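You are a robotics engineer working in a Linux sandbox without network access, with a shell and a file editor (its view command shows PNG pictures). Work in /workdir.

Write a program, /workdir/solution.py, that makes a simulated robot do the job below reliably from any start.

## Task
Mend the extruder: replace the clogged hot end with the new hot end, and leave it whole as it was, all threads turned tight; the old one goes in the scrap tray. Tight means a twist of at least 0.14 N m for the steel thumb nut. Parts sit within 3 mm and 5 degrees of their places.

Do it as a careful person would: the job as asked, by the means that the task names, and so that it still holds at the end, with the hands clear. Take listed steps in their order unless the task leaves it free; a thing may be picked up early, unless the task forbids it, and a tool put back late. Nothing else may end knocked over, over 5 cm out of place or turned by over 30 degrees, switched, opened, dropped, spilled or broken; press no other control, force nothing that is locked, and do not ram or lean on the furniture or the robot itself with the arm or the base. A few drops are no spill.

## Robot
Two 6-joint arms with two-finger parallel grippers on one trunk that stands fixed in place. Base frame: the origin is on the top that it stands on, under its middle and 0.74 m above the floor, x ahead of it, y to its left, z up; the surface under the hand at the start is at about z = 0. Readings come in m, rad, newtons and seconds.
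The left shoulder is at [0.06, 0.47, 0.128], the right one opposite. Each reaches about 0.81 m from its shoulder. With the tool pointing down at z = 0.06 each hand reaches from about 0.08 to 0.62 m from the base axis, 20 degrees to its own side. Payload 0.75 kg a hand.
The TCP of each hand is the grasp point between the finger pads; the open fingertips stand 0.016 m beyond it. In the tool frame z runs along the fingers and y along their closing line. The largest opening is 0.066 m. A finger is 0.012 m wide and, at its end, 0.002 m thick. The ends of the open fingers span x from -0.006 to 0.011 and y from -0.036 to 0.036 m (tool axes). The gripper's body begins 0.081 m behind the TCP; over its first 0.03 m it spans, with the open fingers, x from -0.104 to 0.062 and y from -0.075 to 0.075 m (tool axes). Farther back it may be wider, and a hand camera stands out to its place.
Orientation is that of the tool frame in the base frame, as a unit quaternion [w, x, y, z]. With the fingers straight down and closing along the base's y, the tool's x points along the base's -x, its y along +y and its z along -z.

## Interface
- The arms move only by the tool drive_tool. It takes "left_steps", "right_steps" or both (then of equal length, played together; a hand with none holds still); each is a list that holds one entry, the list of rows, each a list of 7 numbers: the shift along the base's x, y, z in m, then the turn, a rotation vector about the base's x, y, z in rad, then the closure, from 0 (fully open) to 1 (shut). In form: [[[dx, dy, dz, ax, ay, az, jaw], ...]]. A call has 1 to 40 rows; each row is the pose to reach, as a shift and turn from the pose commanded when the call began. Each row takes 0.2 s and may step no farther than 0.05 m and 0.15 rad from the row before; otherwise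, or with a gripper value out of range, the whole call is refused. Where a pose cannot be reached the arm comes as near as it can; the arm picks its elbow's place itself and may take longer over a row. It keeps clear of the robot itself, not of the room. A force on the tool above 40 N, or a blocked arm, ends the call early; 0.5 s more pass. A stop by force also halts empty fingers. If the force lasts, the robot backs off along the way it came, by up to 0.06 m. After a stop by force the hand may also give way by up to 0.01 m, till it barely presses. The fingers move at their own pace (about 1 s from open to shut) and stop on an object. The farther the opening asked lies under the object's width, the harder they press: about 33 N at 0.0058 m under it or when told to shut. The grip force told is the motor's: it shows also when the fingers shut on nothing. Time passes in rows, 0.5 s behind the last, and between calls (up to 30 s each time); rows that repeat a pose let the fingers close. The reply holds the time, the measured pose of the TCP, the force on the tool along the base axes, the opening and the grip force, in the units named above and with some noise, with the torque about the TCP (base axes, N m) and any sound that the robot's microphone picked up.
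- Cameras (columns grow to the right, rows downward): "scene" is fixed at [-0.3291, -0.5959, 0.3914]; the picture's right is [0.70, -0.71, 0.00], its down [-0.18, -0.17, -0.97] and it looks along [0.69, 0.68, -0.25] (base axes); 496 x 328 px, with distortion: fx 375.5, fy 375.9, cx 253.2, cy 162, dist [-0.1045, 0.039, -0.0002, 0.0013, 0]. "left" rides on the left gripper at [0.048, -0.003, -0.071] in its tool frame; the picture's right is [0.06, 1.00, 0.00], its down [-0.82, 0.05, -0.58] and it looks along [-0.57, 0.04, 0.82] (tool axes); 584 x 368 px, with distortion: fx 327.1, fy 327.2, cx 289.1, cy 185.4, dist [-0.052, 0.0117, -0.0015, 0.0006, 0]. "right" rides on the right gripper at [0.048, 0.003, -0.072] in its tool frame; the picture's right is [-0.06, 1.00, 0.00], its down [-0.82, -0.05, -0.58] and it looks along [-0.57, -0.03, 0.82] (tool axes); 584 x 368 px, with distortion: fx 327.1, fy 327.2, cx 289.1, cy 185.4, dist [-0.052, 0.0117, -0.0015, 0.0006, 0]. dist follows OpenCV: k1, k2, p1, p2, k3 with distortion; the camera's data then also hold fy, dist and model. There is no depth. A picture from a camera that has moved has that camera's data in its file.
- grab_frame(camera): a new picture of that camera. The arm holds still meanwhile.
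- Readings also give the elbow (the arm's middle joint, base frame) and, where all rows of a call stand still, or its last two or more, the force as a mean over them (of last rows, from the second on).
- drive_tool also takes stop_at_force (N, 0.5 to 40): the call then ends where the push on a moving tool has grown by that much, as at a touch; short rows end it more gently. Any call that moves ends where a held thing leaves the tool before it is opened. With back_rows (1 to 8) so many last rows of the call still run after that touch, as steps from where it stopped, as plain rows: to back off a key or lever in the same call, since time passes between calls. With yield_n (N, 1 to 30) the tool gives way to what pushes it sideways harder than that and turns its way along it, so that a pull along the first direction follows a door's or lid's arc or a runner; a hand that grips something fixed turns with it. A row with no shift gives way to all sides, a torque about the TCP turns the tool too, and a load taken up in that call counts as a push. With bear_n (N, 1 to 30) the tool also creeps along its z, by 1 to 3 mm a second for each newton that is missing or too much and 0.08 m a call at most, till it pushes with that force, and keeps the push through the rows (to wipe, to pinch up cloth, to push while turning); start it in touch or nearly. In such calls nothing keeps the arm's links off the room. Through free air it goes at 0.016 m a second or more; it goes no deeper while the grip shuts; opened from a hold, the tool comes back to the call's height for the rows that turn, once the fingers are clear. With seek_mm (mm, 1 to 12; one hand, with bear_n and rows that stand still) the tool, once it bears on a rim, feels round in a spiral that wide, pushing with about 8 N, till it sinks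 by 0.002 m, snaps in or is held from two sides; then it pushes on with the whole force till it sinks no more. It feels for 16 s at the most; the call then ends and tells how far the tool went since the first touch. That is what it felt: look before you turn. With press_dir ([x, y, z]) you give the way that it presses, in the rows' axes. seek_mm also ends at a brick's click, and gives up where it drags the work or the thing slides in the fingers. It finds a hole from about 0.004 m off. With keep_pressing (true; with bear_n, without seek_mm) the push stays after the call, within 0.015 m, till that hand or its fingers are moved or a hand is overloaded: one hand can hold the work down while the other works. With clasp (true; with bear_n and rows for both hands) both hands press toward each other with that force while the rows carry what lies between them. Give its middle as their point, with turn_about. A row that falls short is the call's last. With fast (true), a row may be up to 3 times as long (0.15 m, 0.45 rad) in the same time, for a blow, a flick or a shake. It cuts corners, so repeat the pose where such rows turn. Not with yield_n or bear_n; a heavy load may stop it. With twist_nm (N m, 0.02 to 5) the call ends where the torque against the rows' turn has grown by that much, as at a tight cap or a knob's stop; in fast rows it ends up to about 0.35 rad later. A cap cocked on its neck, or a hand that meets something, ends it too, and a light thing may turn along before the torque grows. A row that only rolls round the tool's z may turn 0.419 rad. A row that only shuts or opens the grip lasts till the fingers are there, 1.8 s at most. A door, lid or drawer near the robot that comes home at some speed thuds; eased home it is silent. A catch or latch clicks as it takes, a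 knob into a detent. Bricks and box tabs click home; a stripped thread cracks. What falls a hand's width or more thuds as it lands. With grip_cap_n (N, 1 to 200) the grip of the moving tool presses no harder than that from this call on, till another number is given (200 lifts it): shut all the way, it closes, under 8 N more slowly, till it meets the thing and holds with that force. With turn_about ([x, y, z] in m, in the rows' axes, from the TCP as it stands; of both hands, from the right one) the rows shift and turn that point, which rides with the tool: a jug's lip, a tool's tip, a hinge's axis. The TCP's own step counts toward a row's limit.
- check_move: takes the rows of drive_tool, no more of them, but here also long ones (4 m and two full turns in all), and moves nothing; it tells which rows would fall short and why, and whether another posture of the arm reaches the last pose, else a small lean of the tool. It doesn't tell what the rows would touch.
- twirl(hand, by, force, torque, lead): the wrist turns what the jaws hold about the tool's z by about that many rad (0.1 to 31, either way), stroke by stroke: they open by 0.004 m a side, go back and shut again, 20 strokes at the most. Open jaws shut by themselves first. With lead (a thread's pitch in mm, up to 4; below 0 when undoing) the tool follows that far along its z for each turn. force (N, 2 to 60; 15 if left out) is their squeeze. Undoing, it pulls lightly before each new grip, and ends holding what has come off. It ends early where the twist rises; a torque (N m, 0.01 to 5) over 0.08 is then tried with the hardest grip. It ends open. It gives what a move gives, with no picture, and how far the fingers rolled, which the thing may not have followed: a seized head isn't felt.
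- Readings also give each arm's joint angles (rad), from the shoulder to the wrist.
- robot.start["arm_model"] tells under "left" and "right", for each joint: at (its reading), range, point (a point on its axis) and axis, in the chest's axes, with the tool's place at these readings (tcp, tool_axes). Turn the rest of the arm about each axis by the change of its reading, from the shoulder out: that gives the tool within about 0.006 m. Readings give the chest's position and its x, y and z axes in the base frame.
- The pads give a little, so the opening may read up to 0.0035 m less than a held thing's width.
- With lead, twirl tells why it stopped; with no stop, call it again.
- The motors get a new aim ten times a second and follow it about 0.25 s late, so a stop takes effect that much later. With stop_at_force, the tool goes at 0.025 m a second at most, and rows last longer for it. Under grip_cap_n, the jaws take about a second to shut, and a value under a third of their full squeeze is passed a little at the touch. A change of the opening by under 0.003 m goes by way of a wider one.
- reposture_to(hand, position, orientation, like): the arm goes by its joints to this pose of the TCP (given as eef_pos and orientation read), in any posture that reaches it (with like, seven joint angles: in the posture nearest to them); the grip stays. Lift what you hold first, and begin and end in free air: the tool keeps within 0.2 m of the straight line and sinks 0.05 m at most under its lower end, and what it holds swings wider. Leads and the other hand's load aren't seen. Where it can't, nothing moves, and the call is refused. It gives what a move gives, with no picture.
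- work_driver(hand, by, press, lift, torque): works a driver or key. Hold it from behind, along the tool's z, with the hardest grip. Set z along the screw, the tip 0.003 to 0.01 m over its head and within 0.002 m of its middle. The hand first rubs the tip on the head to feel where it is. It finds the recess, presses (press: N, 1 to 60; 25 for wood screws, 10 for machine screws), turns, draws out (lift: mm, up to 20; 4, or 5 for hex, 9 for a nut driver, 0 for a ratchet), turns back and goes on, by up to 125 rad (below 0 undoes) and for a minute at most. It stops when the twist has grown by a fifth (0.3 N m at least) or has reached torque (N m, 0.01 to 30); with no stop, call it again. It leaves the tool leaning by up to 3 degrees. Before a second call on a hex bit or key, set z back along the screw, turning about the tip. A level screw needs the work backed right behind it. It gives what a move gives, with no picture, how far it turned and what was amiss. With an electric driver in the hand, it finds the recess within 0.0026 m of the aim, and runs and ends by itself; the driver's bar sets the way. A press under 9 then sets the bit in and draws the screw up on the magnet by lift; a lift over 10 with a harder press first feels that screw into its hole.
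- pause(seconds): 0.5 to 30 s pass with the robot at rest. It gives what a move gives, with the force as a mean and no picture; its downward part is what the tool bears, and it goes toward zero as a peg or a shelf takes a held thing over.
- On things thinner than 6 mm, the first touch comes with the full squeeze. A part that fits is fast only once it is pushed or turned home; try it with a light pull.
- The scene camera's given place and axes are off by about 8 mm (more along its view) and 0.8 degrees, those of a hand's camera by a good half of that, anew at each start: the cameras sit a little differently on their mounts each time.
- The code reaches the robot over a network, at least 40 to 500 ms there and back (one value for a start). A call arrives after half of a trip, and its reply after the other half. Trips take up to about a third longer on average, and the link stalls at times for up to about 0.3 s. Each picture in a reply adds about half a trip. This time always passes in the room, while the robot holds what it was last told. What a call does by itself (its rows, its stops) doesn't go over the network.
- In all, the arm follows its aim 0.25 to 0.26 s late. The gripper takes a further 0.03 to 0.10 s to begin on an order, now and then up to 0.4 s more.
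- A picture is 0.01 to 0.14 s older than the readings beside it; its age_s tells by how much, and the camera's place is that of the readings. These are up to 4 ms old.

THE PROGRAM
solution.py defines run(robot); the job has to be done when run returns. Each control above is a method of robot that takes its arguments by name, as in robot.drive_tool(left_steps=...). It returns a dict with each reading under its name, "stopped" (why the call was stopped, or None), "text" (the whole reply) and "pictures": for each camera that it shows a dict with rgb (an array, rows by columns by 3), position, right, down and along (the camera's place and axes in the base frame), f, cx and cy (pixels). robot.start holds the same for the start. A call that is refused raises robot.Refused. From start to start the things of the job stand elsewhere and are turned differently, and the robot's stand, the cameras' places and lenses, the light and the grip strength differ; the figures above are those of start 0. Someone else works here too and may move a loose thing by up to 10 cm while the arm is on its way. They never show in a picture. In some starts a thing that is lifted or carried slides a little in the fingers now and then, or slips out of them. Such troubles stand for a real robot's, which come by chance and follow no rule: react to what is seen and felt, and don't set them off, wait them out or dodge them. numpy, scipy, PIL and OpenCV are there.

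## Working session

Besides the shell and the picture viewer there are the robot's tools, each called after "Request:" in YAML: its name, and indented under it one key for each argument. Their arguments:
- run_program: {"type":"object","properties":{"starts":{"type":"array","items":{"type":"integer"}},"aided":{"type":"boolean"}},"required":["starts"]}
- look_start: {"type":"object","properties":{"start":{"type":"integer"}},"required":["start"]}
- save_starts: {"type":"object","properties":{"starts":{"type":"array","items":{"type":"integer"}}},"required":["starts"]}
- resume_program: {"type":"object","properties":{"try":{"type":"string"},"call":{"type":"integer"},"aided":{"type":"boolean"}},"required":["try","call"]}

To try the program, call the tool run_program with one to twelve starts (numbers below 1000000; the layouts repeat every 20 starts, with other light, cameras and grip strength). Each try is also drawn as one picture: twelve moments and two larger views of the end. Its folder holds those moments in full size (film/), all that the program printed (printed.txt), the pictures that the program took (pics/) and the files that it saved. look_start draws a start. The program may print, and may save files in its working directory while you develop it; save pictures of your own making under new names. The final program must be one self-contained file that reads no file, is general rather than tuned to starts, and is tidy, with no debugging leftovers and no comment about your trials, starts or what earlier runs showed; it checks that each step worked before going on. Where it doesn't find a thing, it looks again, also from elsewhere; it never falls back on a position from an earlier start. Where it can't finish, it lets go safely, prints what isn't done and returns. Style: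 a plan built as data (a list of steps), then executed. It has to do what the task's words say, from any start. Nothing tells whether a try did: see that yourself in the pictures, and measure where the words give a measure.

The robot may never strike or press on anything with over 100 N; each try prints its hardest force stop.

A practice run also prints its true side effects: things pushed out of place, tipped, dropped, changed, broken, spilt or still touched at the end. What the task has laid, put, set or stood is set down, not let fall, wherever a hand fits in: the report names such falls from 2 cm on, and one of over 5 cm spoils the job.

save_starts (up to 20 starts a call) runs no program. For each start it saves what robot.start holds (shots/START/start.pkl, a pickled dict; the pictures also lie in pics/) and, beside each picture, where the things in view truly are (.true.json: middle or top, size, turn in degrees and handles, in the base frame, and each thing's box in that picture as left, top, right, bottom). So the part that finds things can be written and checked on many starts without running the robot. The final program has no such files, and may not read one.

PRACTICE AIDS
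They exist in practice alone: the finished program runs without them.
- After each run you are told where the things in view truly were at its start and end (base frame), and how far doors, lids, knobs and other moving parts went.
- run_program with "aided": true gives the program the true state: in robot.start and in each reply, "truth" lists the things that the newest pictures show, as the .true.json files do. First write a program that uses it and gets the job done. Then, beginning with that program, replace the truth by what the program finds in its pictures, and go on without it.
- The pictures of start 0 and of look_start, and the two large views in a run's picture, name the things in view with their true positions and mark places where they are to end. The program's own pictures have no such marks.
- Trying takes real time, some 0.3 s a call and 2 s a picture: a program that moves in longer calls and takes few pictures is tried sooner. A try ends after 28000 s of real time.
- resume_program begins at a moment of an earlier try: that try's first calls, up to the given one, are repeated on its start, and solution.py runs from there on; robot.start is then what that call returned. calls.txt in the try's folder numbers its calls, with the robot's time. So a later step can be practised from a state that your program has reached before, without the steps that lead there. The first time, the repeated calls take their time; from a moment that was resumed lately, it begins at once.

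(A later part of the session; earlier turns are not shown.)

```bash
cd /workdir && cat src/b_solid.py src/d_vision.py; cat build.py; cat dev/hook.py; cat dev/env.py; ls runs | tail -20
```

```text
# ---------------------------------------------------------------- shapes (given in mm)

(TABLE, WOOD, BURNT, ORANGE, BLACK, STEEL, WHITE, PALE, BORE, HEATER, BLUE, BRASS, RED, SOOT, FINGER,
 ANY, HIDDEN) = range(17)


class Solid:
    """A convex body, lofted through rings of points."""

    def __init__(self, rings, side, ends=None):
        rings = np.asarray(rings, float) * MM
        k, n, _ = rings.shape
        self.rings, self.corners = rings, rings.reshape(-1, 3)
        index = np.arange(k * n).reshape(k, n)
        after = np.roll(index, -1, 1)
        quads = np.stack([index[:-1], after[:-1], after[1:], index[1:]], -1).reshape(-1, 4)
        q = self.corners[quads]
        caps = [np.cross(r - r.mean(0), np.roll(r, -1, 0) - r.mean(0)).sum(0) for r in rings[[0, -1]]]
        normals = np.vstack([np.cross(q[:, 2] - q[:, 0], q[:, 3] - q[:, 1]), caps])
        centres = np.vstack([q.mean(1), rings[[0, -1]].mean(1)])
        normals *= np.sign(((centres - self.corners.mean(0)) * normals).sum(1))[:, None]
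        self.normals = normals / np.linalg.norm(normals, axis=1)[:, None]
        self.offsets = (self.normals * centres).sum(1)
        ends = side if ends is None else ends
        self.material = np.r_[np.resize(side, (k - 1) * n), ends, ends]
        face = index[:-1]
        stack = np.vstack([np.full(n, (k - 1) * n), face, np.full(n, (k - 1) * n + 1)])
        self.edges = np.c_[np.r_[index.ravel(), face.ravel()], np.r_[after.ravel(), index[1:].ravel()]]
        self.edge_faces = np.c_[np.r_[stack[:-1].ravel(), face.ravel()],
                                np.r_[stack[1:].ravel(), np.roll(face, 1, 1).ravel()]]

    def entry(self, eye, rays):
        """For each ray, how far along it the body begins (inf if it misses) and the material there."""
        gap = self.offsets - self.normals @ eye
        rate = rays @ self.normals.T
        with np.errstate(divide="ignore", invalid="ignore"):
            t = gap / rate
        enter = np.where(rate < 0, t, -np.inf)
        near = enter.max(1)
        far = np.where(rate >= 0, t, np.inf).min(1)
        return np.where((near < far) & (far > 0), near, np.inf), self.material[enter.argmax(1)]

    def gap(self, points):
        """A lower bound of each point's distance from the body."""
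        return (points @ self.normals.T - self.offsets).max(1)

    def skin(self, spacing):
        """Points all over the surface."""
        middles = np.broadcast_to(self.rings.mean(1, keepdims=True), self.rings.shape)
        rings, points = [middles[0], *self.rings, middles[-1]], []
        for low, high in zip(rings, rings[1:]):
            for ring in np.linspace(low, high, 2 + int(np.linalg.norm(high - low, axis=1).max() / spacing)):
                after = np.roll(ring, -1, 0)
                points += list(np.linspace(ring, after, 2 + int(np.linalg.norm(after - ring, axis=1).max() / spacing)))
        return np.vstack(points)


def cloud(solids, spacing):
    """Points on the surfaces of the solids, about so far apart; of close neighbours the outermost is kept."""
    points = np.vstack([solid.skin(spacing) for solid in solids])
    points = points[np.argsort(-np.linalg.norm(points - points.mean(0), axis=1))]
    return points[np.unique(np.rint(points / spacing), axis=0, return_index=True)[1]]


def board(x, y, z, side, ends=None, corner=0.0, steps=4):
    """A box over three ranges; its upright edges may be rounded."""
    points = []
    for i, (sx, sy) in enumerate([(1, 1), (0, 1), (0, 0), (1, 0)]):
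        centre = np.array([x[sx] - (2 * sx - 1) * corner, y[sy] - (2 * sy - 1) * corner])
        for a in np.linspace(i, i + 1, steps if corner else 1) * np.pi / 2:
            points.append(centre + corner * np.array([np.cos(a), np.sin(a)]))
    return Solid([[[*p, h] for p in points] for h in z], side, ends)


def turned(profile, side, ends=None, at=(0, 0), sides=24):
    """A turned body about an upright axis, from (radius, height) pairs."""
    a = np.arange(sides) * 2 * np.pi / sides
    grow = 1 + (np.pi / sides) ** 2 / 3
    return Solid([np.c_[at[0] + grow * r * np.cos(a), at[1] + grow * r * np.sin(a), np.full(sides, h)]
                  for r, h in profile], side, ends)


def hole(radius, height, at=(0, 0), material=ANY):
    """The mouth of a hole, as a patch on the face that it pierces."""
    return turned([(radius, height - 0.02), (radius, height + 0.02)], material, at=at, sides=20)


# ---------------------------------------------------------------- seeing

COLOUR_SOFTNESS = np.array([0.2, 0.05, 0.06], np.float32)
BORDER = 14


def camera_pose(picture):
    return pose(picture["position"], square([picture["right"], picture["down"], picture["along"]]))


def blobs(mask, smallest, most=15):
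    """The columns and rows of each patch in the mask, the largest first."""
    _, labels, stats, _ = cv2.connectedComponentsWithStats(mask.astype(np.uint8))
    order = [i for i in np.argsort(-stats[:, 4]) if i > 0 and stats[i, 4] >= smallest]
    return [np.argwhere(labels == i)[:, ::-1] for i in order[:most]]


class View:
    """A picture without distortion, and how well each pixel suits each material."""

    def __init__(self, picture):
        rgb = np.asarray(picture["rgb"])[:, :, :3]
        self.pose = camera_pose(picture)
        self.f = float(picture["f"])
        self.centre = np.array([picture["cx"], picture["cy"]], float) + BORDER
        self.size = np.array(rgb.shape[1::-1]) + 2 * BORDER
        lens = np.array([[self.f, 0, picture["cx"]], [0, picture.get("fy", self.f), picture["cy"]], [0, 0, 1]])
        ideal = np.array([[self.f, 0, self.centre[0]], [0, self.f, self.centre[1]], [0, 0, 1]])
        mx, my = cv2.initUndistortRectifyMap(lens, np.array(picture.get("dist", np.zeros(5)), float), None, ideal,
                                             tuple(int(n) for n in self.size), cv2.CV_32FC1)
        self.valid = (mx > 1) & (my > 1) & (mx < rgb.shape[1] - 2) & (my < rgb.shape[0] - 2)
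        self.rgb = cv2.remap(rgb.astype(np.float32), mx, my, cv2.INTER_CUBIC, borderMode=cv2.BORDER_REPLICATE)
        logs = np.log(np.maximum(cv2.GaussianBlur(self.rgb, (0, 0), 0.8), 0) + 8)
        tint = np.dstack([logs.mean(2), logs[..., 0] - logs[..., 1], logs[..., 2] - logs[..., 1]])
        green = (tint[..., 1] < -0.06) & (tint[..., 2] < -0.04) & (tint[..., 0] > 4) & self.valid
        self.tint = tint - (np.median(tint[green], 0) if green.sum() > 500 else np.float32(TABLE_TINT))
        self.suits = np.ones((HIDDEN + 1,) + self.valid.shape, np.float32)
        for material, (low, high) in COLOURS.items():
            excess = np.maximum(np.maximum(np.float32(low) - self.tint, self.tint - np.float32(high)), 0)
            self.suits[material] = np.exp(-0.5 * ((excess / COLOUR_SOFTNESS) ** 2).sum(2))
        pit = cv2.morphologyEx(tint[..., 0], cv2.MORPH_BLACKHAT, cv2.getStructuringElement(cv2.MORPH_ELLIPSE, (21, 21)))
        self.suits[BORE] = np.clip(pit / 0.15 - 0.5, 0, 1)

    def project(self, points):
        p = carry(inverse(self.pose), points)
        return self.f * p[..., :2] / np.maximum(p[..., 2:], 0.004) + self.centre

    def rays(self, pixels):
        flat = (np.asarray(pixels, float) - self.centre) / self.f
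        return np.concatenate([flat, np.ones_like(flat[..., :1])], -1) @ self.pose[:3, :3].T

    def on_level(self, pixels, height):
        rays, eye = self.rays(pixels), self.pose[:3, 3]
        return eye + rays * (height - eye[2]) / np.minimum(rays[..., 2:], -0.02)

    def lookup(self, pixels):
        """Whole-number columns and rows of pixels, and whether they lie in the picture."""
        x, y = np.moveaxis(np.clip(np.rint(pixels), 0, self.size - 1).astype(int), -1, 0)
        return x, y, self.valid[y, x]

    def shows(self, points, material):
        """How well the picture suits the material at these points, and whether they lie in it."""
        x, y, seen = self.lookup(self.project(points))
        suits = cv2.erode(self.suits[material], np.ones((3, 3), np.uint8))
        return suits[y, x], seen & (carry(inverse(self.pose), points)[..., 2] > 0.02)

    def in_sight(self, points, bodies):
        """Which of the points lie in the picture, and not behind the bodies."""
        pixels, depth = self.project(points), carry(inverse(self.pose), points)[:, 2]
        return self.lookup(pixels)[2] & (depth > 0.02) & (self.cast(pixels, bodies)[0] > depth - 3 * MM)

    def cast(self, pixels, bodies):
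        """Depth and material of what the bodies, (solids, pose) pairs, show at these pixels."""
        depth, material = np.full(len(pixels), np.inf), np.full(len(pixels), ANY)
        rays = self.rays(pixels)
        for solids, T in bodies:
            eye, local = carry(inverse(T), self.pose[:3, 3]), rays @ T[:3, :3]
            for solid in solids:
                corners = carry(T, solid.corners)
                near = np.arange(len(pixels))
                if carry(inverse(self.pose), corners)[:, 2].min() > 0.004:
                    box = self.project(corners)
                    near = near[((pixels >= box.min(0)) & (pixels <= box.max(0))).all(1)]
                d, m = solid.entry(eye, local[near])
                first = d < depth[near]
                depth[near[first]], material[near[first]] = d[first], m[first]
        return depth, material


class Outline:
    """Points along the visible edges of some bodies, with the material expected on each side."""

    def __init__(self, view, bodies, others=(), spacing=3.0):
        points, along, source = [], [], []
        for b, (solids, T) in enumerate(bodies):
            eye = carry(inverse(T), view.pose[:3, 3])
            for s, solid in enumerate(solids):
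                front = (solid.normals @ eye > solid.offsets)[solid.edge_faces]
                kinds = solid.material[solid.edge_faces]
                shown = np.flatnonzero((front[:, 0] != front[:, 1]) | front.all(1) & (kinds[:, 0] != kinds[:, 1]))
                ends = carry(T, solid.corners[solid.edges[shown]])
                drawn = view.project(ends)
                length = np.minimum(np.linalg.norm(drawn[:, 1] - drawn[:, 0], axis=1), 900)
                reach = np.cumsum(length)
                marks = np.arange(spacing / 2, length.sum(), spacing)
                edge = np.minimum(np.searchsorted(reach, marks), len(reach) - 1)
                part = 1 - (reach[edge] - marks) / length[edge]
                points.append(ends[edge, 0] + part[:, None] * (ends[edge, 1] - ends[edge, 0]))
                along.append(ends[edge, 1] - ends[edge, 0])
                source.append(np.c_[np.full(len(edge), b), np.full(len(edge), s), shown[edge], part])
        points, along, source = np.vstack(points), np.vstack(along), np.vstack(source)
        depth = carry(inverse(view.pose), points)[:, 2]
        pixels = view.project(points)
        keep = (depth > 0.015) & view.lookup(pixels)[2]
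        points, along, source, depth, pixels = (a[keep] for a in (points, along, source, depth, pixels))
        step = view.project(points + along * 0.01) - pixels
        normals = np.c_[step[:, 1], -step[:, 0]] / np.maximum(np.linalg.norm(step, axis=1), 1e-9)[:, None]
        probes = (pixels + np.array([-0.3, 0.3, -2.2, 2.2])[:, None, None] * normals).reshape(-1, 2)
        hit, kind = (a.reshape(4, -1) for a in view.cast(probes, list(bodies) + list(others)))
        keep = ((hit[:2].min(0) > depth - 1.5 * MM) & (np.abs(hit[:2] - depth).min(0) < 4 * MM)
                & (kind[0] != kind[1]) & (kind[:2] == kind[2:]).all(0) & (kind != HIDDEN).all(0))
        self.points, self.normals, self.sides, self.source = points[keep], normals[keep], kind[2:, keep], source[keep]

    def thinned(self, count):
        thin, every = copy(self), max(1, len(self.points) // count)
        thin.points, thin.normals, thin.sides = self.points[::every], self.normals[::every], self.sides[:, ::every]
        return thin

    def agreement(self, view, pixels, offset=2.0):
        """How well the colours on both sides of the points suit, for pixels of shape (..., points, 2)."""
        x, y, seen = zip(*(view.lookup(pixels + sign * offset * self.normals) for sign in (-1, 1)))
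        score = 1.0
        for here, there in ((0, 1), (1, 0)):
            own = view.suits[self.sides[here], y[here], x[here]]
            unlike = 1 - 0.75 * view.suits[self.sides[there], y[here], x[here]]
            score = score * np.where(self.sides[here] == ANY, unlike, own) * seen[here]
        return score

    def match(self, view, reach):
        """For each point, the likeliest edge in the picture within reach along its normal, and a weight."""
        pixels = view.project(self.points)
        steps = np.arange(-reach - 2, reach + 2.01, 0.5)
        line = pixels + steps[:, None, None] * self.normals
        tangent = self.normals[:, ::-1] * [-1, 1]
        colour = 0
        for slide in (-1.0, 0.0, 1.0):
            at = (line + slide * tangent).astype(np.float32)
            colour = colour + cv2.remap(view.rgb, at[..., 0], at[..., 1], cv2.INTER_LINEAR) / 3
        slope = np.linalg.norm(colour[4:] - colour[:-4], axis=2)
        steps, line = steps[2:-2], line[2:-2]
        peak = np.zeros(slope.shape, bool)
        peak[1:-1] = (slope[1:-1] >= slope[:-2]) & (slope[1:-1] > slope[2:])
        strength = np.clip((slope - 6) / (slope + 20), 0, 1)
        score = peak * strength * (0.02 + self.agreement(view, line))
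        best = np.clip((score * np.exp(-0.5 * (steps[:, None] / reach) ** 2)).argmax(0), 1, len(steps) - 2)
        column = np.arange(len(pixels))
        before, top, behind = (slope[best + i, column] for i in (-1, 0, 1))
        fine = np.clip(0.25 * (before - behind) / np.minimum(before - 2 * top + behind, -1e-6), -0.5, 0.5)
        found = pixels + (steps[best] + fine)[:, None] * self.normals
        return found, np.clip(score[best, column] * 2, 0, 1)


class Fit:
    """The motion that brings bodies onto their edges in the pictures, and how well they then match."""

    def __init__(self, twist, centre, covariance, share=0.0, count=0):
        self.twist, self.centre, self.covariance = twist, centre, covariance
        self.motion, self.share, self.count = nudge(twist, centre), share, count


def slide_into_place(view, outline, centre, deviation):
    """Coarse search: breeds twists, within the deviation, till the colours beside the edges suit best."""
    outline = outline.thinned(160)
    arms = outline.points - centre

    def drawn(twists):
        return view.project(outline.points + twists[:, None, :3] + np.cross(twists[:, None, 3:], arms))

    gain = np.linalg.norm(drawn(np.eye(6) * 1e-4) - drawn(np.zeros((1, 6))), axis=2).mean(1) / 1e-4
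    random = np.random.default_rng(0)
    kept = np.zeros((1, 6))
    twists = random.normal(size=(1500, 6)) * deviation * 1.2
    for offset in np.geomspace(np.clip((gain * deviation).max() / 2, 3, 9), 2.5, 5):
        twists = np.vstack([kept, twists])
        pixels = drawn(twists)
        score = (outline.agreement(view, pixels, offset) + outline.agreement(view, pixels, 2.5)).mean(1)
        kept = twists[np.argsort(-score * np.exp(-0.01 * ((twists / deviation) ** 2).sum(1)))[:20]]
        twists = np.repeat(kept, 20, 0) + random.normal(size=(400, 6)) * np.minimum(0.5 * offset / gain, 0.4 * deviation)
    return kept[0]


def fit_edges(views, bodies, centre, deviation, coarse=True, reaches=(8, 5, 3, 2, 2)):
    """Moves the bodies as one, by about the given deviation at most, till their edges match the views.

    views holds (view, bodies that hide them) pairs.
    """
    twist = np.zeros(6)

    def outlines():
        motion = nudge(twist, centre)
        placed = [(solids, motion @ T) for solids, T in bodies]
        drawn = [(view, Outline(view, placed, others)) for view, others in views]
        return [(view, outline) for view, outline in drawn if len(outline.points) >= 8]

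    drawn = outlines()
    if coarse and drawn:
        twist = slide_into_place(*drawn[0], centre, deviation)
        drawn = outlines()
    for reach in reaches:
        if not drawn:
            return Fit(np.zeros(6), centre, np.diag(deviation ** 2))
        start = nudge(twist, centre)
        matches = [outline.match(view, reach) for view, outline in drawn]
        for scale in (reach / 2, reach / 3, max(reach / 5, 0.5)):
            motion = nudge(twist, centre) @ inverse(start)
            rows, errors, weights = [], [], []
            for (view, outline), (found, weight) in zip(drawn, matches):
                points = carry(motion, outline.points)
                local = carry(inverse(view.pose), points)
                n = outline.normals
                pull = np.c_[n, -(n * local[:, :2]).sum(1) / local[:, 2]] * view.f / local[:, 2:] @ view.pose[:3, :3].T
                rows.append(np.c_[pull, np.cross(points - centre - twist[:3], pull)])
                errors.append(((found - view.project(points)) * n).sum(1))
                weights.append(weight)
            rows, errors, weights = np.vstack(rows), np.hstack(errors), np.hstack(weights)
            trust = weights / (1 + (errors / scale) ** 2) ** 2 / (2.5 * scale) ** 2
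            information = (rows.T * trust) @ rows + np.diag(deviation ** -2.0)
            twist = twist + np.linalg.solve(information, (rows.T * trust) @ errors - twist / deviation ** 2)
        drawn = outlines()
    good = (np.abs(errors) < 1.0) & (weights > 0.2)
    return Fit(twist, centre, np.linalg.inv(information), float(good.mean()), int(good.sum()))

"""build.py [experiment.py] -> solution.py (dev build);  build.py final -> tidy build"""
import sys,glob,re
def source(files): return '\n'.join(open(f).read().rstrip('\n')+'\n' for f in files)
def build(arg):
    src=source(sorted(glob.glob('/workdir/src/*.py')))
    if arg=='final':
        src=''.join(l for l in src.splitlines(True) if not l.lstrip().startswith('#DEV'))
        return re.sub(r'\n{4,}','\n\n\n',src)
    src=re.sub(r'#DEV ','',src)+open('/workdir/dev/hook.py').read()
    if arg and arg!='dev': src+='\n'+open(arg).read()
    return src
if __name__=='__main__':
    s=build(sys.argv[1] if len(sys.argv)>1 else None);compile(s,'solution.py','exec');open('/workdir/solution.py','w').write(s);print(len(s.splitlines()),'lines')

# ---- dev only
import pickle as _pk, time as _time, os as _os
np.set_printoptions(suppress=True,linewidth=220,precision=2)
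def note(*a): print(*a,file=open('log.txt','a'))
def mmdeg(t): return (np.r_[np.array(t[:3])/MM,np.array(t[3:])/DEG]).round(2)
def show(T): return mmdeg(np.r_[T[:3,3],rotvec(T[:3,:3])])
class Tape:
    def __init__(s,r):
        s.r=r;s.start=r.start;s.Refused=r.Refused;s.n=0;s.t=r.start['time'];s.f=open('tape.pkl','wb');_pk.dump(r.start,s.f)
    def __getattr__(s,k):
        def call(**kw):
            s.n+=1
            try: o=getattr(s.r,k)(**kw)
            except s.r.Refused as e:
                note('REFUSED',k,e);raise
            s.t=o.get('time',s.t)
            _pk.dump((k,kw,o),s.f);s.f.flush()
            if k!='grab_frame':
                side=kw.get('hand') or ('left' if 'left_steps' in kw else 'right')
                extra=[l for l in o['text'].split('\n') if not l.startswith(('left_','right_','chest','time','left joints allow','right joints allow'))]
                note(' #%d %.0fs'%(s.n,s.t),k[:5],side[0],len(kw[side+'_steps'][0]) if k=='drive_tool' else '',{a:b for a,b in kw.items() if not a.endswith('steps') and a!='hand'} or '','F',o.get(side+'_force'),'Tz',o.get(side+'_ft_torque',[0]*3)[2],'w',o.get(side+'_gripper_width'),o.get(side+'_gripper_force'),o['stopped'] or '',extra or '')
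            else: note(' #%d pic'%s.n,kw['camera'])
            return o
        return call

_place=Hand.place
def _rec(self,view):
    _place(self,view)
    if isinstance(self.robot,Tape) and view.rgb is not self.blank.rgb:
        if not hasattr(view,'n'): view.n=self.robot.n
        with open('views.pkl','ab') as f: _pk.dump((view.n,self.side,view.pose,view.tool,view.opening),f)
    return view
Hand.place=_rec

def keep(sc,number):
    """pickles what is known before each step (for offline work)"""
    _pk.dump(dict(n=sc.robot.n,state=sc.calibration.state,cov=sc.calibration.covariance,room=sc.room,untouched=sc.untouched,
        things=[(t.name,t.pose,t.found,t.box) for t in sc.things],hands=[(h.q,h.aim,h.sag,h.closure,h.parked,h.opening) for h in sc.hands]),open('known%02d.pkl'%number,'wb'))

def report(action,trouble,n):
    import traceback
    note('TROUBLE',action.__name__,trouble);print('trouble',n,action.__name__,str(trouble)[:90])
    if not isinstance(trouble,Trouble): note(traceback.format_exc());print('  BUG',type(trouble).__name__)
import sys;sys.path.insert(0,'/workdir');sys.path.insert(0,'/workdir/dev')
from build import build
exec(compile(build('dev'),'sol','exec'))
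from tp import tape
exec(open('/workdir/dev/viz.py').read())
def note(*a): print(*a)
class Fake:
    class Refused(Exception): pass
    def __init__(s,start): s.start=start

def views(run):
    T=tape(run);f=open(f'/workdir/runs/{run}/views.pkl','rb');D={}
    while True:
        try: n,side,P,tool,op=pickle.load(f)
        except Exception: break
        D[n]=(side,P,tool,op)
    def get(n):
        side,P,tool,op=D[n];v=View(T[n][2]['pictures'][side]);v.pose=P;v.tool=tool;v.opening=op;v.n=n;return v
    return get,sorted(D)
def scene_of(run):
    T=tape(run);sc=Scene(Fake(T[0][2]));sc.calibration.state=pickle.load(open(f'/workdir/runs/{run}/state.pkl','rb'));get,ns=views(run);V=[]
    for n in ns:
        v=get(n);v.hand=sc.hands[list(T[n][2]['pictures'])[0]=='left'];V.append(v)
    return sc,V

def known(run,k):
    """the scene as it was known before plan step k"""
    T=tape(run);K=pickle.load(open(f'/workdir/runs/{run}/known{k:02d}.pkl','rb'));sc=Scene(Fake(T[0][2]))
    sc.calibration.state,sc.calibration.covariance,sc.room,sc.untouched=K['state'],K['cov'],K['room'],K['untouched']
    for i,(name,P,found,box) in enumerate(K['things']):
        if i>=len(sc.things):
            sc.things.append(Thing(name,{'trunk':TRUNK,'foot of an arm':ARM_FOOT}.get(name) or leaflet(box[:,1]/MM),P))
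        sc.things[i].pose,sc.things[i].found=P,found
    for h,(q,aim,sag,cl,pk,op) in zip(sc.hands,K['hands']): h.q,h.aim,h.sag,h.closure,h.parked,h.opening=q,aim,sag,cl,pk,op
    sc.tape=T
    return sc
def plan_view(sc,extra=(),out='/workdir/pics/m.png',s=3):
    im=np.zeros((241,241,3),np.uint8);im[sc.room>0]=(70,110,70);im=cv2.resize(im[::-1,::-1],None,fx=s,fy=s,interpolation=cv2.INTER_NEAREST)
    def dots(P,c):
        for p in P: cv2.circle(im,(int((120.5-p[1]/CELL)*s),int((120.5-p[0]/CELL)*s)),0,c,-1)
    for t in sc.things:
        if t.pose is not None: dots(carry(t.where(),t.points[::1+len(t.points)//3000]),(255,255,255) if t.name not in sc.parts else (0,200,255))
    for P,c in extra: dots(P,c)
    if out: cv2.imwrite(out,im)
    return im
019_start29
019_start32
019_start33
019_start36
020_start33
021_start33
022_start33
023_start33
024_start33
025_start33
026_start33
027_start33
028_start33
029_start33
030_start40
030_start41
030_start42
030_start43
030_start45
030_start46
```

```bash
cd /workdir && for r in 030_start40 030_start41 030_start43 030_start45 030_start46 019_start29 019_start32 019_start33 019_start36; do echo == $r; grep -E "^enter|^off seat" runs/$r/log.txt | cut -c1-120; done
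```

```text
== 030_start40
off seat new hot end [-101.97 -111.32  -65.89  -56.61    3.93    0.  ]
enter new hot end (0, 0) [-0.27 -0.29 49.91 -1.76  0.25  0.  ]
off seat new hot end [-0.07  0.37 -0.1  -0.36  0.21  0.  ]
off seat clamp plate [-318.63  -78.6   -78.97    0.54    0.41   60.42]
enter clamp plate (0, 0) [-0.56  0.08 19.91 -0.95  0.61 -0.04]
off seat clamp plate [ 0.3   0.62  0.67  0.55 -0.22 -0.22]
off seat motor unit [ 178.9  -219.36  -91.58   -0.03   -0.16  -30.23]
enter motor unit (0, 0) [ 0.85 -0.12 10.32 -0.97  0.34 -0.12]
off seat motor unit [-0.08  0.01  0.19 -0.1  -0.08  0.1 ]
enter right nut (0, 0) [ 0.39  0.54  4.03 -0.38  0.79  0.  ]
off seat right nut [ 0.15 -0.01  0.59 -0.    0.12  0.  ]
enter left nut (0, 0) [ 0.31  0.27  3.81 -0.62  0.47  0.  ]
off seat left nut [ 0.14  0.02 -0.18 -0.04  0.1   0.  ]
== 030_start41
off seat new hot end [117.27 -88.78 -66.28  48.39  29.75  -0.  ]
enter new hot end (0, 0) [ 0.12  0.04 51.82 -1.11 -0.11  0.  ]
off seat new hot end [-0.13  0.14 -0.05 -0.13 -0.1   0.  ]
off seat clamp plate [222.93 299.24 -79.52   0.33   0.16  60.22]
enter clamp plate (0, 0) [-0.03 -1.28 26.08  0.3   0.46 -0.03]
enter clamp plate (0, 0) [-0.24  0.41 25.88  0.4   0.17  0.13]
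enter clamp plate (1.3, 0) [ 1.15 -0.08 26.2   0.64  0.03 -0.14]
enter clamp plate (-1.3, 0) [-1.82  0.19 21.32  0.96 -0.07  0.03]
off seat clamp plate [ 0.63 -0.16  0.27  0.08 -0.28 -0.08]
off seat motor unit [-237.51  159.16  -91.82   -0.02   -0.12  -29.87]
enter motor unit (0, 0) [-0.39  0.56  8.97  0.83  0.2  -0.14]
off seat motor unit [ 0.06  0.68  0.35  0.16  0.04 -0.  ]
enter right nut (0, 0) [ 0.51 -0.21  3.35 -0.78 -0.01  0.  ]
off seat right nut [ 0.23 -0.23 -0.39  0.06  0.07 -0.  ]
enter left nut (0, 0) [ 0.41 -0.94  7.51  0.25 -0.08  0.  ]
enter left nut (0, 0) [-0.09  0.36  7.63  0.73  0.14 -0.  ]
enter left nut (1.3, 0) [ 1.18 -0.64  7.88  0.79  0.35 -0.  ]
enter left nut (-1.3, 0) [-1.29 -0.26  7.92  0.69  0.33 -0.  ]
enter left nut (0, 1.3) [-0.29  1.4   7.89  0.67 -0.06  0.  ]
enter left nut (0, -1.3) [-0.33 -1.16  7.98  0.45  0.03 -0.  ]
enter left nut (1.8, 1.8) [ 0.86  2.07  5.03  0.97  0.5  -0.  ]
off seat left nut [-0.03  0.1  -0.18 -0.07 -0.03  0.  ]
== 030_start43
off seat new hot end [ -21.12 -112.69  -66.12  -40.45   39.85    0.  ]
enter new hot end (0, 0) [-0.39  0.89 47.8  -2.   -0.53  0.  ]
off seat new hot end [-0.25  0.53 -0.15 -0.42 -0.05  0.  ]
off seat clamp plate [-340.4  -259.63  -78.2     0.15   -0.32   29.83]
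off seat clamp plate [-159.86 -159.72  -79.1     0.51    0.24   30.44]
enter clamp plate (0, 0) [-1.15  0.34 25.44 -0.93  0.26  0.1 ]
enter clamp plate (0, 0) [ 0.2  -0.34 21.39 -0.84  0.42 -0.1 ]
off seat clamp plate [ 0.18  0.38  0.24  0.32  0.03 -0.04]
off seat motor unit [-321.2   -98.8   -90.6     0.31    0.45   59.88]
enter motor unit (0, 0) [ 0.16  0.28  7.96 -1.15  0.36 -0.03]
off seat motor unit [-0.01  0.01 -0.16  0.17  0.37 -0.21]
enter right nut (0, 0) [ 0.03  0.79  3.86 -1.03  0.22  0.  ]
off seat right nut [ 0.09 -0.23 -0.43  0.07  0.03 -0.  ]
enter left nut (0, 0) [ 0.41  0.82  4.41 -0.59 -0.02  0.  ]
off seat left nut [ 0.17 -0.34 -0.41  0.07  0.01 -0.  ]
== 030_start45
off seat new hot end [ 97.59 -25.29 -65.99   0.56 -56.81   0.  ]
off seat new hot end [ 97.36 -25.62 -67.11   0.55 -56.85   0.  ]
enter new hot end (0, 0) [-0.17 -0.29 52.16  1.04  0.36 -0.  ]
off seat new hot end [ 0.17 -0.61 -0.39  0.45  0.18 -0.  ]
off seat clamp plate [-300.55  274.99  -77.     -0.51    0.11  -60.34]
enter clamp plate (0, 0) [ 0.07 -0.51 25.88  0.7   0.33  0.08]
enter clamp plate (0, 0) [ 0.34 -0.34 25.92  0.56  0.02  0.24]
enter clamp plate (1.3, 0) [ 0.62 -0.41 25.89  0.57  0.2   0.07]
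enter clamp plate (-1.3, 0) [-1.63  1.07 19.68  1.58  0.56 -0.17]
off seat clamp plate [ 0.38 -0.34  0.37 -0.28  0.04  0.01]
off seat motor unit [-278.92   98.17  -89.18   -0.25    0.2   -29.97]
enter motor unit (0, 0) [-0.36  0.32  7.36  1.7   0.28 -0.13]
off seat motor unit [-0.09  0.05 -0.3   0.03  0.18  0.07]
enter right nut (0, 0) [-0.17 -0.25  8.29  0.55 -0.03  0.  ]
enter right nut (0, 0) [ 1.35  0.93  5.33  1.09  0.03 -0.  ]
off seat right nut [ 0.33  0.16  0.13 -0.09  0.26  0.  ]
enter left nut (0, 0) [ 1.08  0.5   5.15  0.72  0.12 -0.  ]
off seat left nut [ 0.39 -0.09 -0.54 -0.13  0.17  0.  ]
== 030_start46
off seat new hot end [-98.91  85.46 -65.87  12.78  55.36  -0.  ]
enter new hot end (0, 0) [ 0.55  0.1  52.1  -1.69 -0.12  0.  ]
off seat new hot end [ 0.1  -0.12  0.76  0.04  0.07 -0.  ]
off seat clamp plate [  45.28 -399.87  -79.27   -0.15    0.17  -29.62]
enter clamp plate (0, 0) [-0.46 -0.22 19.87 -0.89  0.73 -0.06]
off seat clamp plate [ 0.55  0.11  0.34 -0.27 -0.25 -0.02]
off seat motor unit [-258.75  -75.12  -92.69   -0.11   -0.12   29.83]
enter motor unit (0, 0) [ 0.44  1.23 13.89 -0.29  0.28  0.27]
enter motor unit (0, 0) [ 0.45  0.21 14.42 -0.31  0.42  0.12]
enter motor unit (1.3, 0) [ 0.64 -0.68 13.92 -0.73  0.31  0.32]
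enter motor unit (-1.3, 0) [-0.5   0.73 14.01 -0.26  0.2  -0.14]
enter motor unit (0, 1.3) [ 0.23  1.6  14.46 -0.58 -0.23  0.17]
enter motor unit (0, -1.3) [-0.55 -1.59  8.73 -1.43  0.37 -0.17]
off seat motor unit [ 0.52  0.37  0.04  0.01 -0.03 -0.02]
enter right nut (0, 0) [ 0.38  0.61  6.88 -0.46  0.37  0.  ]
enter right nut (0, 0) [ 0.45 -0.59  7.34 -0.61  0.29  0.  ]
enter right nut (1.3, 0) [ 1.65 -0.01  7.57 -0.77  0.35  0.  ]
enter right nut (-1.3, 0) [-1.37 -0.06  7.39 -0.82  0.41  0.  ]
enter right nut (0, 1.3) [ 0.29  1.7   7.44 -0.61  0.26  0.  ]
enter right nut (0, -1.3) [-0.52 -2.19  4.71 -1.27  0.66  0.  ]
off seat right nut [-0.01 -0.12 -0.34  0.05 -0.    0.  ]
enter left nut (0, 0) [ 0.32  0.04  7.88 -0.74  0.24  0.  ]
enter left nut (0, 0) [-0.46  0.42  7.87 -0.64  0.34  0.  ]
enter left nut (1.3, 0) [ 0.86 -0.44  7.48 -0.53  0.47  0.  ]
enter left nut (-1.3, 0) [-1.16  0.83  7.83 -0.06  0.24  0.  ]
enter left nut (0, 1.3) [-0.72 -0.08  7.7  -0.78  0.46  0.  ]
enter left nut (0, -1.3) [-0.23 -2.04  4.35 -1.04  0.43  0.  ]
off seat left nut [-0.1  -0.11 -0.47  0.05 -0.05  0.  ]
== 019_start29
off seat new hot end [  81.1  -292.9   -65.76   56.73    3.04   -0.  ]
enter new hot end (0, 0) [ 0.33  0.11 49.32 -1.9  -0.11  0.  ]
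off seat new hot end [ 0.79  0.69 -1.54 -0.55  1.08  0.  ]
off seat clamp plate [ 223.82 -319.82  -79.01   -0.44    0.05  -59.63]
enter clamp plate (0, 0) [-1.38 -0.11 19.87 -1.34  0.35  0.17]
off seat clamp plate [ 0.27  0.04  0.53 -0.19  0.13 -0.27]
off seat motor unit [-258.89  -97.72  -91.18    0.      0.27   30.07]
off seat motor unit [-258.9   -97.37  -91.33   -0.02    0.2    30.06]
off seat motor unit [-257.04  -95.75  -89.87    1.88   -4.16   29.12]
off seat motor unit [-258.74  -96.32  -90.75    1.62   -4.19   29.04]
== 019_start32
off seat new hot end [-97.76 -39.61 -65.99 -53.07  20.08   0.  ]
enter new hot end (0, 0) [-0.33 -1.76 50.5   1.63  0.14 -0.  ]
off seat new hot end [ 2.17 -0.77 -1.79  0.04  0.73 -0.  ]
off seat new hot end [ 2.17 -0.77 -1.79  0.04  0.73 -0.  ]
enter new hot end (0, 0) [ 0.49 -0.42 52.16  1.27  0.34 -0.  ]
off seat new hot end [ 1.25 -0.57 -1.97 -0.71  1.53  0.  ]
off seat new hot end [ 1.25 -0.57 -1.97 -0.71  1.53  0.  ]
enter new hot end (0, 0) [ 0.61 -0.08 51.36  1.5  -0.15  0.  ]
off seat new hot end [ 1.03 -0.57 -1.9  -0.39  1.27  0.  ]
off seat new hot end [ 1.03 -0.57 -1.9  -0.39  1.27  0.  ]
enter new hot end (0, 0) [ 0.82 -0.55 51.41  1.5  -0.18  0.  ]
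off seat new hot end [ 1.75 -0.99 -2.35 -0.2   1.25  0.  ]
== 019_start33
off seat new hot end [-107.95   -6.06  -66.17   42.15  -38.1     0.  ]
enter new hot end (0, 0) [-0.33  0.49 50.62 -2.03  0.05  0.  ]
off seat new hot end [ 0.26  0.95  0.24  0.82 -0.3   0.  ]
off seat clamp plate [-178.51 -158.78  -78.7     0.23    0.29    0.01]
enter clamp plate (0, 0) [ 0.08 -0.01 19.97 -1.19  0.76  0.05]
off seat clamp plate [-0.6  -0.44  0.31  0.06  0.1   0.08]
off seat motor unit [-341.18  -98.01  -89.58    0.5     0.38   29.7 ]
enter motor unit (0, 0) [ 0.74  0.04  8.86 -1.04  0.6   0.03]
off seat motor unit [-0.31  0.5  -0.15  0.4   0.18  0.16]
enter right nut (0, 0) [ 0.54  0.78  4.34 -0.69  0.55  0.  ]
off seat right nut [-0.06 -0.07 -0.17  0.96  0.07 -0.  ]
enter left nut (0, 0) [-0.06  0.05  3.09 -0.81  0.56  0.  ]
off seat left nut [ 0.06 -0.16  0.27  0.35  0.04 -0.  ]
== 019_start36
off seat new hot end [-98.    46.78 -66.73  42.34  37.9   -0.  ]
enter new hot end (0, 0) [ 0.38 -0.46 49.39 -2.1   0.31  0.  ]
off seat new hot end [ 1.34  0.81 -1.72 -0.05  1.26  0.  ]
off seat new hot end [ 1.34  0.81 -1.72 -0.05  1.26  0.  ]
enter new hot end (0, 0) [ 0.46  0.72 50.7  -1.61  0.34  0.  ]
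off seat new hot end [ 2.2   1.08 -2.52  0.43  1.02 -0.  ]
off seat new hot end [ 2.2   1.08 -2.52  0.43  1.02 -0.  ]
enter new hot end (0, 0) [ 0.06  0.55 51.66 -1.41  0.29  0.  ]
off seat new hot end [ 2.09  0.81 -2.73  0.72  1.13 -0.  ]
off seat new hot end [ 2.09  0.81 -2.73  0.72  1.13 -0.  ]
enter new hot end (0, 0) [-0.02  1.67 52.75 -1.61  0.13  0.  ]
off seat new hot end [ 1.11  1.16 -2.98  0.16  1.18 -0.  ]
```

```bash
cd /workdir && awk '/===== put on the motor/{f=1} f' runs/030_start46/log.txt | grep -vE "^ #|creep" | cut -c1-190 | sed -n 1,90p
```

```text
===== put on the motor unit 450
off seat motor unit [-258.75  -75.12  -92.69   -0.11   -0.12   29.83]
best grip motor unit right [-252.35  -71.34   40.32  173.83   46.3     0.18] 2
travel right [-252.45  -71.28   85.32] (16, np.float64(0.142))
match motor unit 452 [-0.28 -0.44  0.04 -0.05 -0.03  0.02] sd [0.06 0.07 0.16 0.11 0.11 0.07] share 0.88 299 alike 0.85
match motor unit 452 [-0.25 -0.53  0.04  0.06  0.01 -0.  ] sd [0.2  0.19 0.17 0.32 0.44 0.1 ] share 0.54 181 alike 0.78
   settle [-1.18  1.68 -2.14  0.01  0.09 -0.19]
   settle [-0.81  0.56 -1.23 -0.18 -0.08  0.03]
   settle [-0.64  1.08 -2.07  0.18 -0.15  0.25]
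   settle [ 0.54  0.1   0.75  0.21 -0.27  0.12]
match motor unit 469 [-0.91 -0.08 -0.14 -0.08 -0.06 -0.24] sd [0.05 0.07 0.08 0.08 0.1  0.07] share 0.61 308 alike 0.73
match motor unit 469 [-1.16  0.07 -0.29  0.09  5.46  0.72] sd [0.08 0.08 0.11 0.11 0.15 0.09] share 0.53 268 alike 0.72
match motor unit 469 [-0.91 -0.08 -0.14 -0.1  -7.05 -0.24] sd [0.05 0.07 0.08 0.08 0.1  0.07] share 0.61 307 alike 0.73
in hand motor unit [-0.35  0.23 -0.84 -0.14  0.26 -0.58]
travel right [  8.03   0.05 165.62] (20, np.float64(0.166))
stand right [ 0.07 -0.2   0.21  0.12  0.09 -0.02] sd [0.07 0.36 0.27 0.44 0.19 0.08] 0.97 260
match motor unit 471 [0.   0.   0.01 0.02 0.02 0.02] sd [0.05 0.05 0.08 0.07 0.1  0.06] share 0.64 323 alike 0.87
match motor unit 471 [0.   0.   0.01 0.02 7.01 0.02] sd [0.05 0.05 0.08 0.07 0.1  0.06] share 0.64 323 alike 0.87
match motor unit 471 [ 0.    0.    0.01  0.02 -6.98  0.02] sd [0.05 0.05 0.08 0.07 0.1  0.06] share 0.64 323 alike 0.87
in hand motor unit [-0.34  0.23 -0.83 -0.13  0.28 -0.56]
   settle [-1.52 -1.76 -6.19  0.51  0.08  0.5 ]
   settle [ 0.55 -2.09  1.03 -0.28 -0.27 -0.14]
   settle [ 0.07 -1.34  1.12 -0.05 -0.04 -0.14]
stand right [-0.05 -0.57  0.17  0.14  0.08 -0.03] sd [0.06 0.32 0.23 0.37 0.16 0.07] 0.96 272
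match motor unit 474 [-0.    0.   -0.    0.   -0.01  0.02] sd [0.05 0.05 0.08 0.07 0.11 0.07] share 0.59 294 alike 0.87
match motor unit 474 [-0.   -0.   -0.    0.    6.98  0.02] sd [0.05 0.05 0.08 0.07 0.11 0.07] share 0.59 294 alike 0.87
match motor unit 474 [-0.    0.    0.    0.   -7.    0.02] sd [0.05 0.05 0.08 0.07 0.11 0.07] share 0.59 295 alike 0.87
in hand motor unit [-0.34  0.22 -0.83 -0.12  0.27 -0.54]
   settle [ 0.08 -1.39 -3.88 -0.06 -0.04 -0.12]
   settle [-0.79  1.8  -0.29  0.4   0.3  -0.03]
   settle [ 0.37  0.77 -0.58  0.05 -0.05  0.09]
   settle [ 0.01 -0.6  -0.17 -0.29  0.07  0.19]
   settle [ 0.01 -0.5  -0.07 -0.29  0.07  0.19]
   settle [ 0.84  1.09 -0.29  0.17 -0.16 -0.14]
   settle [-0.   -0.27 -0.47 -0.17  0.07 -0.15]
enter motor unit (0, 0) [ 0.44  1.23 13.89 -0.29  0.28  0.27]
stand right [ 0.06 -0.15  0.09  0.1   0.06 -0.02] sd [0.06 0.3  0.24 0.35 0.15 0.07] 0.97 269
match motor unit 484 [-0.   -0.01 -0.02  0.09 -0.03  0.03] sd [0.05 0.05 0.08 0.07 0.11 0.06] share 0.61 308 alike 0.88
match motor unit 484 [-0.   -0.01 -0.02  0.09  6.97  0.04] sd [0.05 0.05 0.08 0.07 0.11 0.06] share 0.61 306 alike 0.88
match motor unit 484 [-0.   -0.01 -0.02  0.09 -7.02  0.02] sd [0.05 0.05 0.08 0.07 0.11 0.06] share 0.62 309 alike 0.88
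in hand motor unit [-0.36  0.17 -0.85 -0.03  0.24 -0.51]
   settle [-0.35 -1.92 -5.39 -0.5   0.16  0.03]
   settle [ 0.87  0.93  1.38  0.42 -0.19  0.  ]
   settle [-0.1   0.07  1.09  0.19 -0.07 -0.  ]
   settle [-0.83 -0.67 -0.69 -0.27  0.27 -0.  ]
   settle [ 0.09  0.75  0.39  0.3  -0.07  0.  ]
   settle [-0.01  0.37  0.29  0.19 -0.07  0.  ]
enter motor unit (0, 0) [ 0.45  0.21 14.42 -0.31  0.42  0.12]
stand right [ 0.06 -0.41  0.19  0.23  0.09 -0.04] sd [0.07 0.36 0.25 0.43 0.16 0.07] 0.96 275
match motor unit 493 [-0.   -0.01  0.    0.03 -0.    0.03] sd [0.05 0.05 0.08 0.07 0.11 0.07] share 0.59 296 alike 0.87
match motor unit 493 [-0.   -0.    0.    0.03  6.98  0.03] sd [0.05 0.05 0.08 0.07 0.11 0.07] share 0.59 297 alike 0.87
match motor unit 493 [-0.   -0.01  0.    0.04 -7.    0.02] sd [0.05 0.05 0.08 0.07 0.11 0.07] share 0.59 298 alike 0.87
in hand motor unit [-0.36  0.14 -0.85  0.    0.24 -0.49]
   settle [ 0.33 -0.85 -4.58 -0.41  0.04 -0.07]
   settle [ 0.5   0.74 -0.4   0.27 -0.07  0.49]
   settle [-0.41 -1.74 -0.18 -0.3   0.27  0.14]
   settle [ 0.33 -0.04  0.11  0.04  0.04 -0.09]
enter motor unit (1.3, 0) [ 0.64 -0.68 13.92 -0.73  0.31  0.32]
stand right [-0.11 -0.09 -0.06  0.16  0.05 -0.01] sd [0.06 0.33 0.24 0.4  0.17 0.07] 0.96 272
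match motor unit 500 [ 0.    0.   -0.    0.   -0.    0.02] sd [0.05 0.05 0.08 0.07 0.11 0.07] share 0.59 295 alike 0.87
match motor unit 500 [ 0.    0.   -0.01  0.    6.99  0.01] sd [0.05 0.05 0.08 0.07 0.11 0.07] share 0.59 295 alike 0.87
match motor unit 500 [ 0.   -0.   -0.    0.   -7.    0.02] sd [0.05 0.05 0.08 0.07 0.11 0.07] share 0.59 296 alike 0.87
in hand motor unit [-0.36  0.14 -0.86  0.01  0.23 -0.47]
   settle [-0.83  0.57 -4.51  0.16 -0.08 -0.27]
   settle [ 1.39  0.07 -0.51  0.14 -0.08  0.28]
   settle [-1.33  0.51  0.2   0.15  0.38 -0.19]
   settle [-0.18  0.01  0.2   0.03  0.04  0.15]
enter motor unit (-1.3, 0) [-0.5   0.73 14.01 -0.26  0.2  -0.14]
stand right [-0.19 -0.18  0.18  0.16  0.05 -0.01] sd [0.07 0.34 0.25 0.39 0.15 0.07] 0.96 281
match motor unit 507 [ 0.   -0.01 -0.04  0.13 -0.03  0.03] sd [0.05 0.05 0.08 0.07 0.12 0.07] share 0.59 295 alike 0.87
match motor unit 507 [-0.   -0.01 -0.05  0.13  6.96  0.03] sd [0.05 0.05 0.08 0.07 0.11 0.07] share 0.59 296 alike 0.87
match motor unit 507 [ 0.   -0.01 -0.04  0.13 -7.02  0.02] sd [0.05 0.05 0.08 0.07 0.11 0.07] share 0.59 295 alike 0.87
in hand motor unit [-0.38  0.06 -0.9   0.14  0.2  -0.45]
   settle [-1.43  2.49 -2.65  0.04 -0.11 -0.14]
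   settle [ 1.54 -0.09 -0.45  0.01  0.12 -0.04]
   settle [ 0.12 -1.77 -0.63 -0.34  0.46  0.07]
   settle [ 0.64  1.02  1.14  0.47  0.23 -0.04]
   settle [-0.13  0.25  0.65  0.24  0.35 -0.05]
enter motor unit (0, 1.3) [ 0.23  1.6  14.46 -0.58 -0.23  0.17]
stand right [-0.11 -0.19  0.02  0.17  0.12 -0.04] sd [0.07 0.37 0.25 0.45 0.16 0.08] 0.95 271
match motor unit 515 [-0.   -0.   -0.02  0.07 -0.02  0.01] sd [0.05 0.05 0.08 0.07 0.11 0.07] share 0.59 296 alike 0.88
match motor unit 515 [-0.   -0.   -0.02  0.07  6.97  0.02] sd [0.05 0.05 0.08 0.07 0.11 0.07] share 0.59 296 alike 0.88
match motor unit 515 [-0.   -0.   -0.01  0.07 -7.01  0.01] sd [0.05 0.05 0.08 0.07 0.11 0.07] share 0.59 296 alike 0.88
in hand motor unit [-0.39  0.02 -0.92  0.21  0.18 -0.43]
   settle [-0.8  -1.42 -4.47 -0.27 -0.01 -0.12]
   settle [ 1.35 -1.68 -0.77 -0.07  0.22  0.31]
   settle [ 0.64  0.47 -0.38  0.51  0.33 -0.03]
   settle [-0.5  -1.27 -0.37  0.06  0.56 -0.04]
   settle [ 0.54  0.47 -0.68  0.51  0.33 -0.03]
   settle [-0.54  0.27 -0.08  0.4   0.44  0.08]
```

```bash
cd /workdir && cat dev/viz.py; awk '/===== screw on the right/{f=1} f' runs/030_start46/log.txt | grep -E "^stand|^enter|^in hand|pic" | cut -c1-190 | sed -n 1,50p
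```

```text
def overlay(view,bodies,others=(),s=2,box=None,reach=2):
    im=np.clip(255*(np.maximum(view.rgb,0)/255.)**0.7,0,255).astype(np.uint8)[:,:,::-1]
    im=cv2.resize(im,None,fx=s,fy=s,interpolation=cv2.INTER_CUBIC)
    o=Outline(view,bodies,others)
    if len(o.points):
        px=view.project(o.points);f,w=o.match(view,reach);e=np.linalg.norm(f-px,axis=1)
        for p,ww,ee in zip(px,w,e):
            c=(0,255,0) if ww>.2 and ee<1 else (0,255,255) if ww>.2 else (0,0,255)
            cv2.circle(im,(int((p[0]+.5)*s*16-8),int((p[1]+.5)*s*16-8)),14,c,-1,cv2.LINE_AA,4)
    if box: im=im[box[1]*s:box[3]*s,box[0]*s:box[2]*s]
    return im
def grid(ims,cols,out):
    h=max(i.shape[0] for i in ims);w=max(i.shape[1] for i in ims)
    W=np.zeros((h*(-(-len(ims)//cols)),w*cols,3),np.uint8)
    for k,i in enumerate(ims): W[(k//cols)*h:(k//cols)*h+i.shape[0],(k%cols)*w:(k%cols)*w+i.shape[1]]=i
    cv2.imwrite(out,W)
def q2R(q): return Rotation.from_quat([q[1],q[2],q[3],q[0]]).as_matrix()
def readT(o,side): return pose(o[side+'_eef_pos'],q2R(o[side+'_orientation']))
import pickle,time
np.set_printoptions(suppress=True,linewidth=200,precision=2)
 #534 pic right
 #553 pic right
in hand right nut [ 0.97  0.11 -0.14 -0.12  0.03  0.38]
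 #556 pic right
stand right [ 0.13 -0.28  0.2  -0.   -0.01 -0.01] sd [0.38 0.37 0.71 0.58 0.7  0.33] 0.98 61
in hand right nut [ 1.02  0.02 -0.15 -0.26 -0.1   0.38]
 #558 pic right
stand right [ 0.12 -0.27  0.16  0.   -0.01 -0.01] sd [0.39 0.33 0.67 0.59 0.26 0.35] 0.89 56
in hand right nut [ 0.99 -0.07 -0.23 -0.13 -0.31  0.37]
enter right nut (0, 0) [ 0.38  0.61  6.88 -0.46  0.37  0.  ]
 #568 pic right
stand right [ 0.11 -0.16  0.31 -0.08 -0.1  -0.05] sd [0.36 0.26 0.56 0.53 0.25 0.3 ] 0.91 63
in hand right nut [ 1.11 -0.06 -0.6  -0.07 -0.73  0.3 ]
enter right nut (0, 0) [ 0.45 -0.59  7.34 -0.61  0.29  0.  ]
 #579 pic right
stand right [ 0.07 -0.15  0.2  -0.03  0.12 -0.09] sd [0.48 0.29 0.71 0.58 0.25 0.35] 0.97 61
in hand right nut [ 1.22 -0.01 -0.75 -0.09 -0.73  0.32]
enter right nut (1.3, 0) [ 1.65 -0.01  7.57 -0.77  0.35  0.  ]
 #584 pic right
stand right [ 0.08 -0.43  0.01  0.02  0.39 -0.13] sd [0.45 0.27 0.64 0.54 0.23 0.33] 0.94 65
in hand right nut [ 1.29  0.05 -0.88 -0.04 -0.67  0.37]
enter right nut (-1.3, 0) [-1.37 -0.06  7.39 -0.82  0.41  0.  ]
 #592 pic right
stand right [ 0.18 -0.19  0.29 -0.04 -0.01 -0.07] sd [0.38 0.27 0.59 0.57 0.22 0.35] 0.99 67
in hand right nut [ 1.19  0.07 -0.78 -0.05 -0.82  0.39]
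enter right nut (0, 1.3) [ 0.29  1.7   7.44 -0.61  0.26  0.  ]
 #597 pic right
stand right [-0.14 -0.16  0.31 -0.01 -0.1  -0.03] sd [0.38 0.3  0.59 0.54 0.48 0.32] 0.98 57
in hand right nut [ 1.36  0.02 -1.06 -0.25 -0.76  0.45]
enter right nut (0, -1.3) [-0.52 -2.19  4.71 -1.27  0.66  0.  ]
 #668 pic right
stand right [ 0.13 -0.06  0.01 -0.13 -0.04  0.04] sd [0.18 0.19 0.28 0.27 0.27 0.13] 0.97 132
 #670 pic right
 #688 pic right
in hand left nut [-0.58  0.06 -0.69 -0.35  0.31 -0.06]
 #690 pic right
stand right [-0.22 -0.26  0.4  -0.05 -0.03  0.07] sd [0.33 0.13 0.49 0.13 0.27 0.16] 0.75 133
in hand left nut [-0.55  0.08 -0.77 -0.4   0.42 -0.08]
 #692 pic right
stand right [-0.13 -0.03  0.21 -0.02 -0.07  0.02] sd [0.33 0.13 0.46 0.13 0.23 0.15] 0.66 149
in hand left nut [-0.58  0.07 -0.73 -0.45  0.32 -0.08]
enter left nut (0, 0) [ 0.32  0.04  7.88 -0.74  0.24  0.  ]
 #699 pic right
stand right [ 0.09 -0.1  -0.36  0.05 -0.03  0.16] sd [0.28 0.16 0.49 0.15 0.24 0.17] 0.58 92
in hand left nut [-0.98  0.08 -0.33 -0.22 -0.27 -0.12]
enter left nut (0, 0) [-0.46  0.42  7.87 -0.64  0.34  0.  ]
 #707 pic right
stand right [-0.21 -0.21 -0.07  0.03  0.05  0.19] sd [0.44 0.15 0.57 0.14 0.31 0.16] 0.7 176
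in hand left nut [-0.96  0.07 -0.35 -0.16 -0.33 -0.22]
enter left nut (1.3, 0) [ 0.86 -0.44  7.48 -0.53  0.47  0.  ]
```

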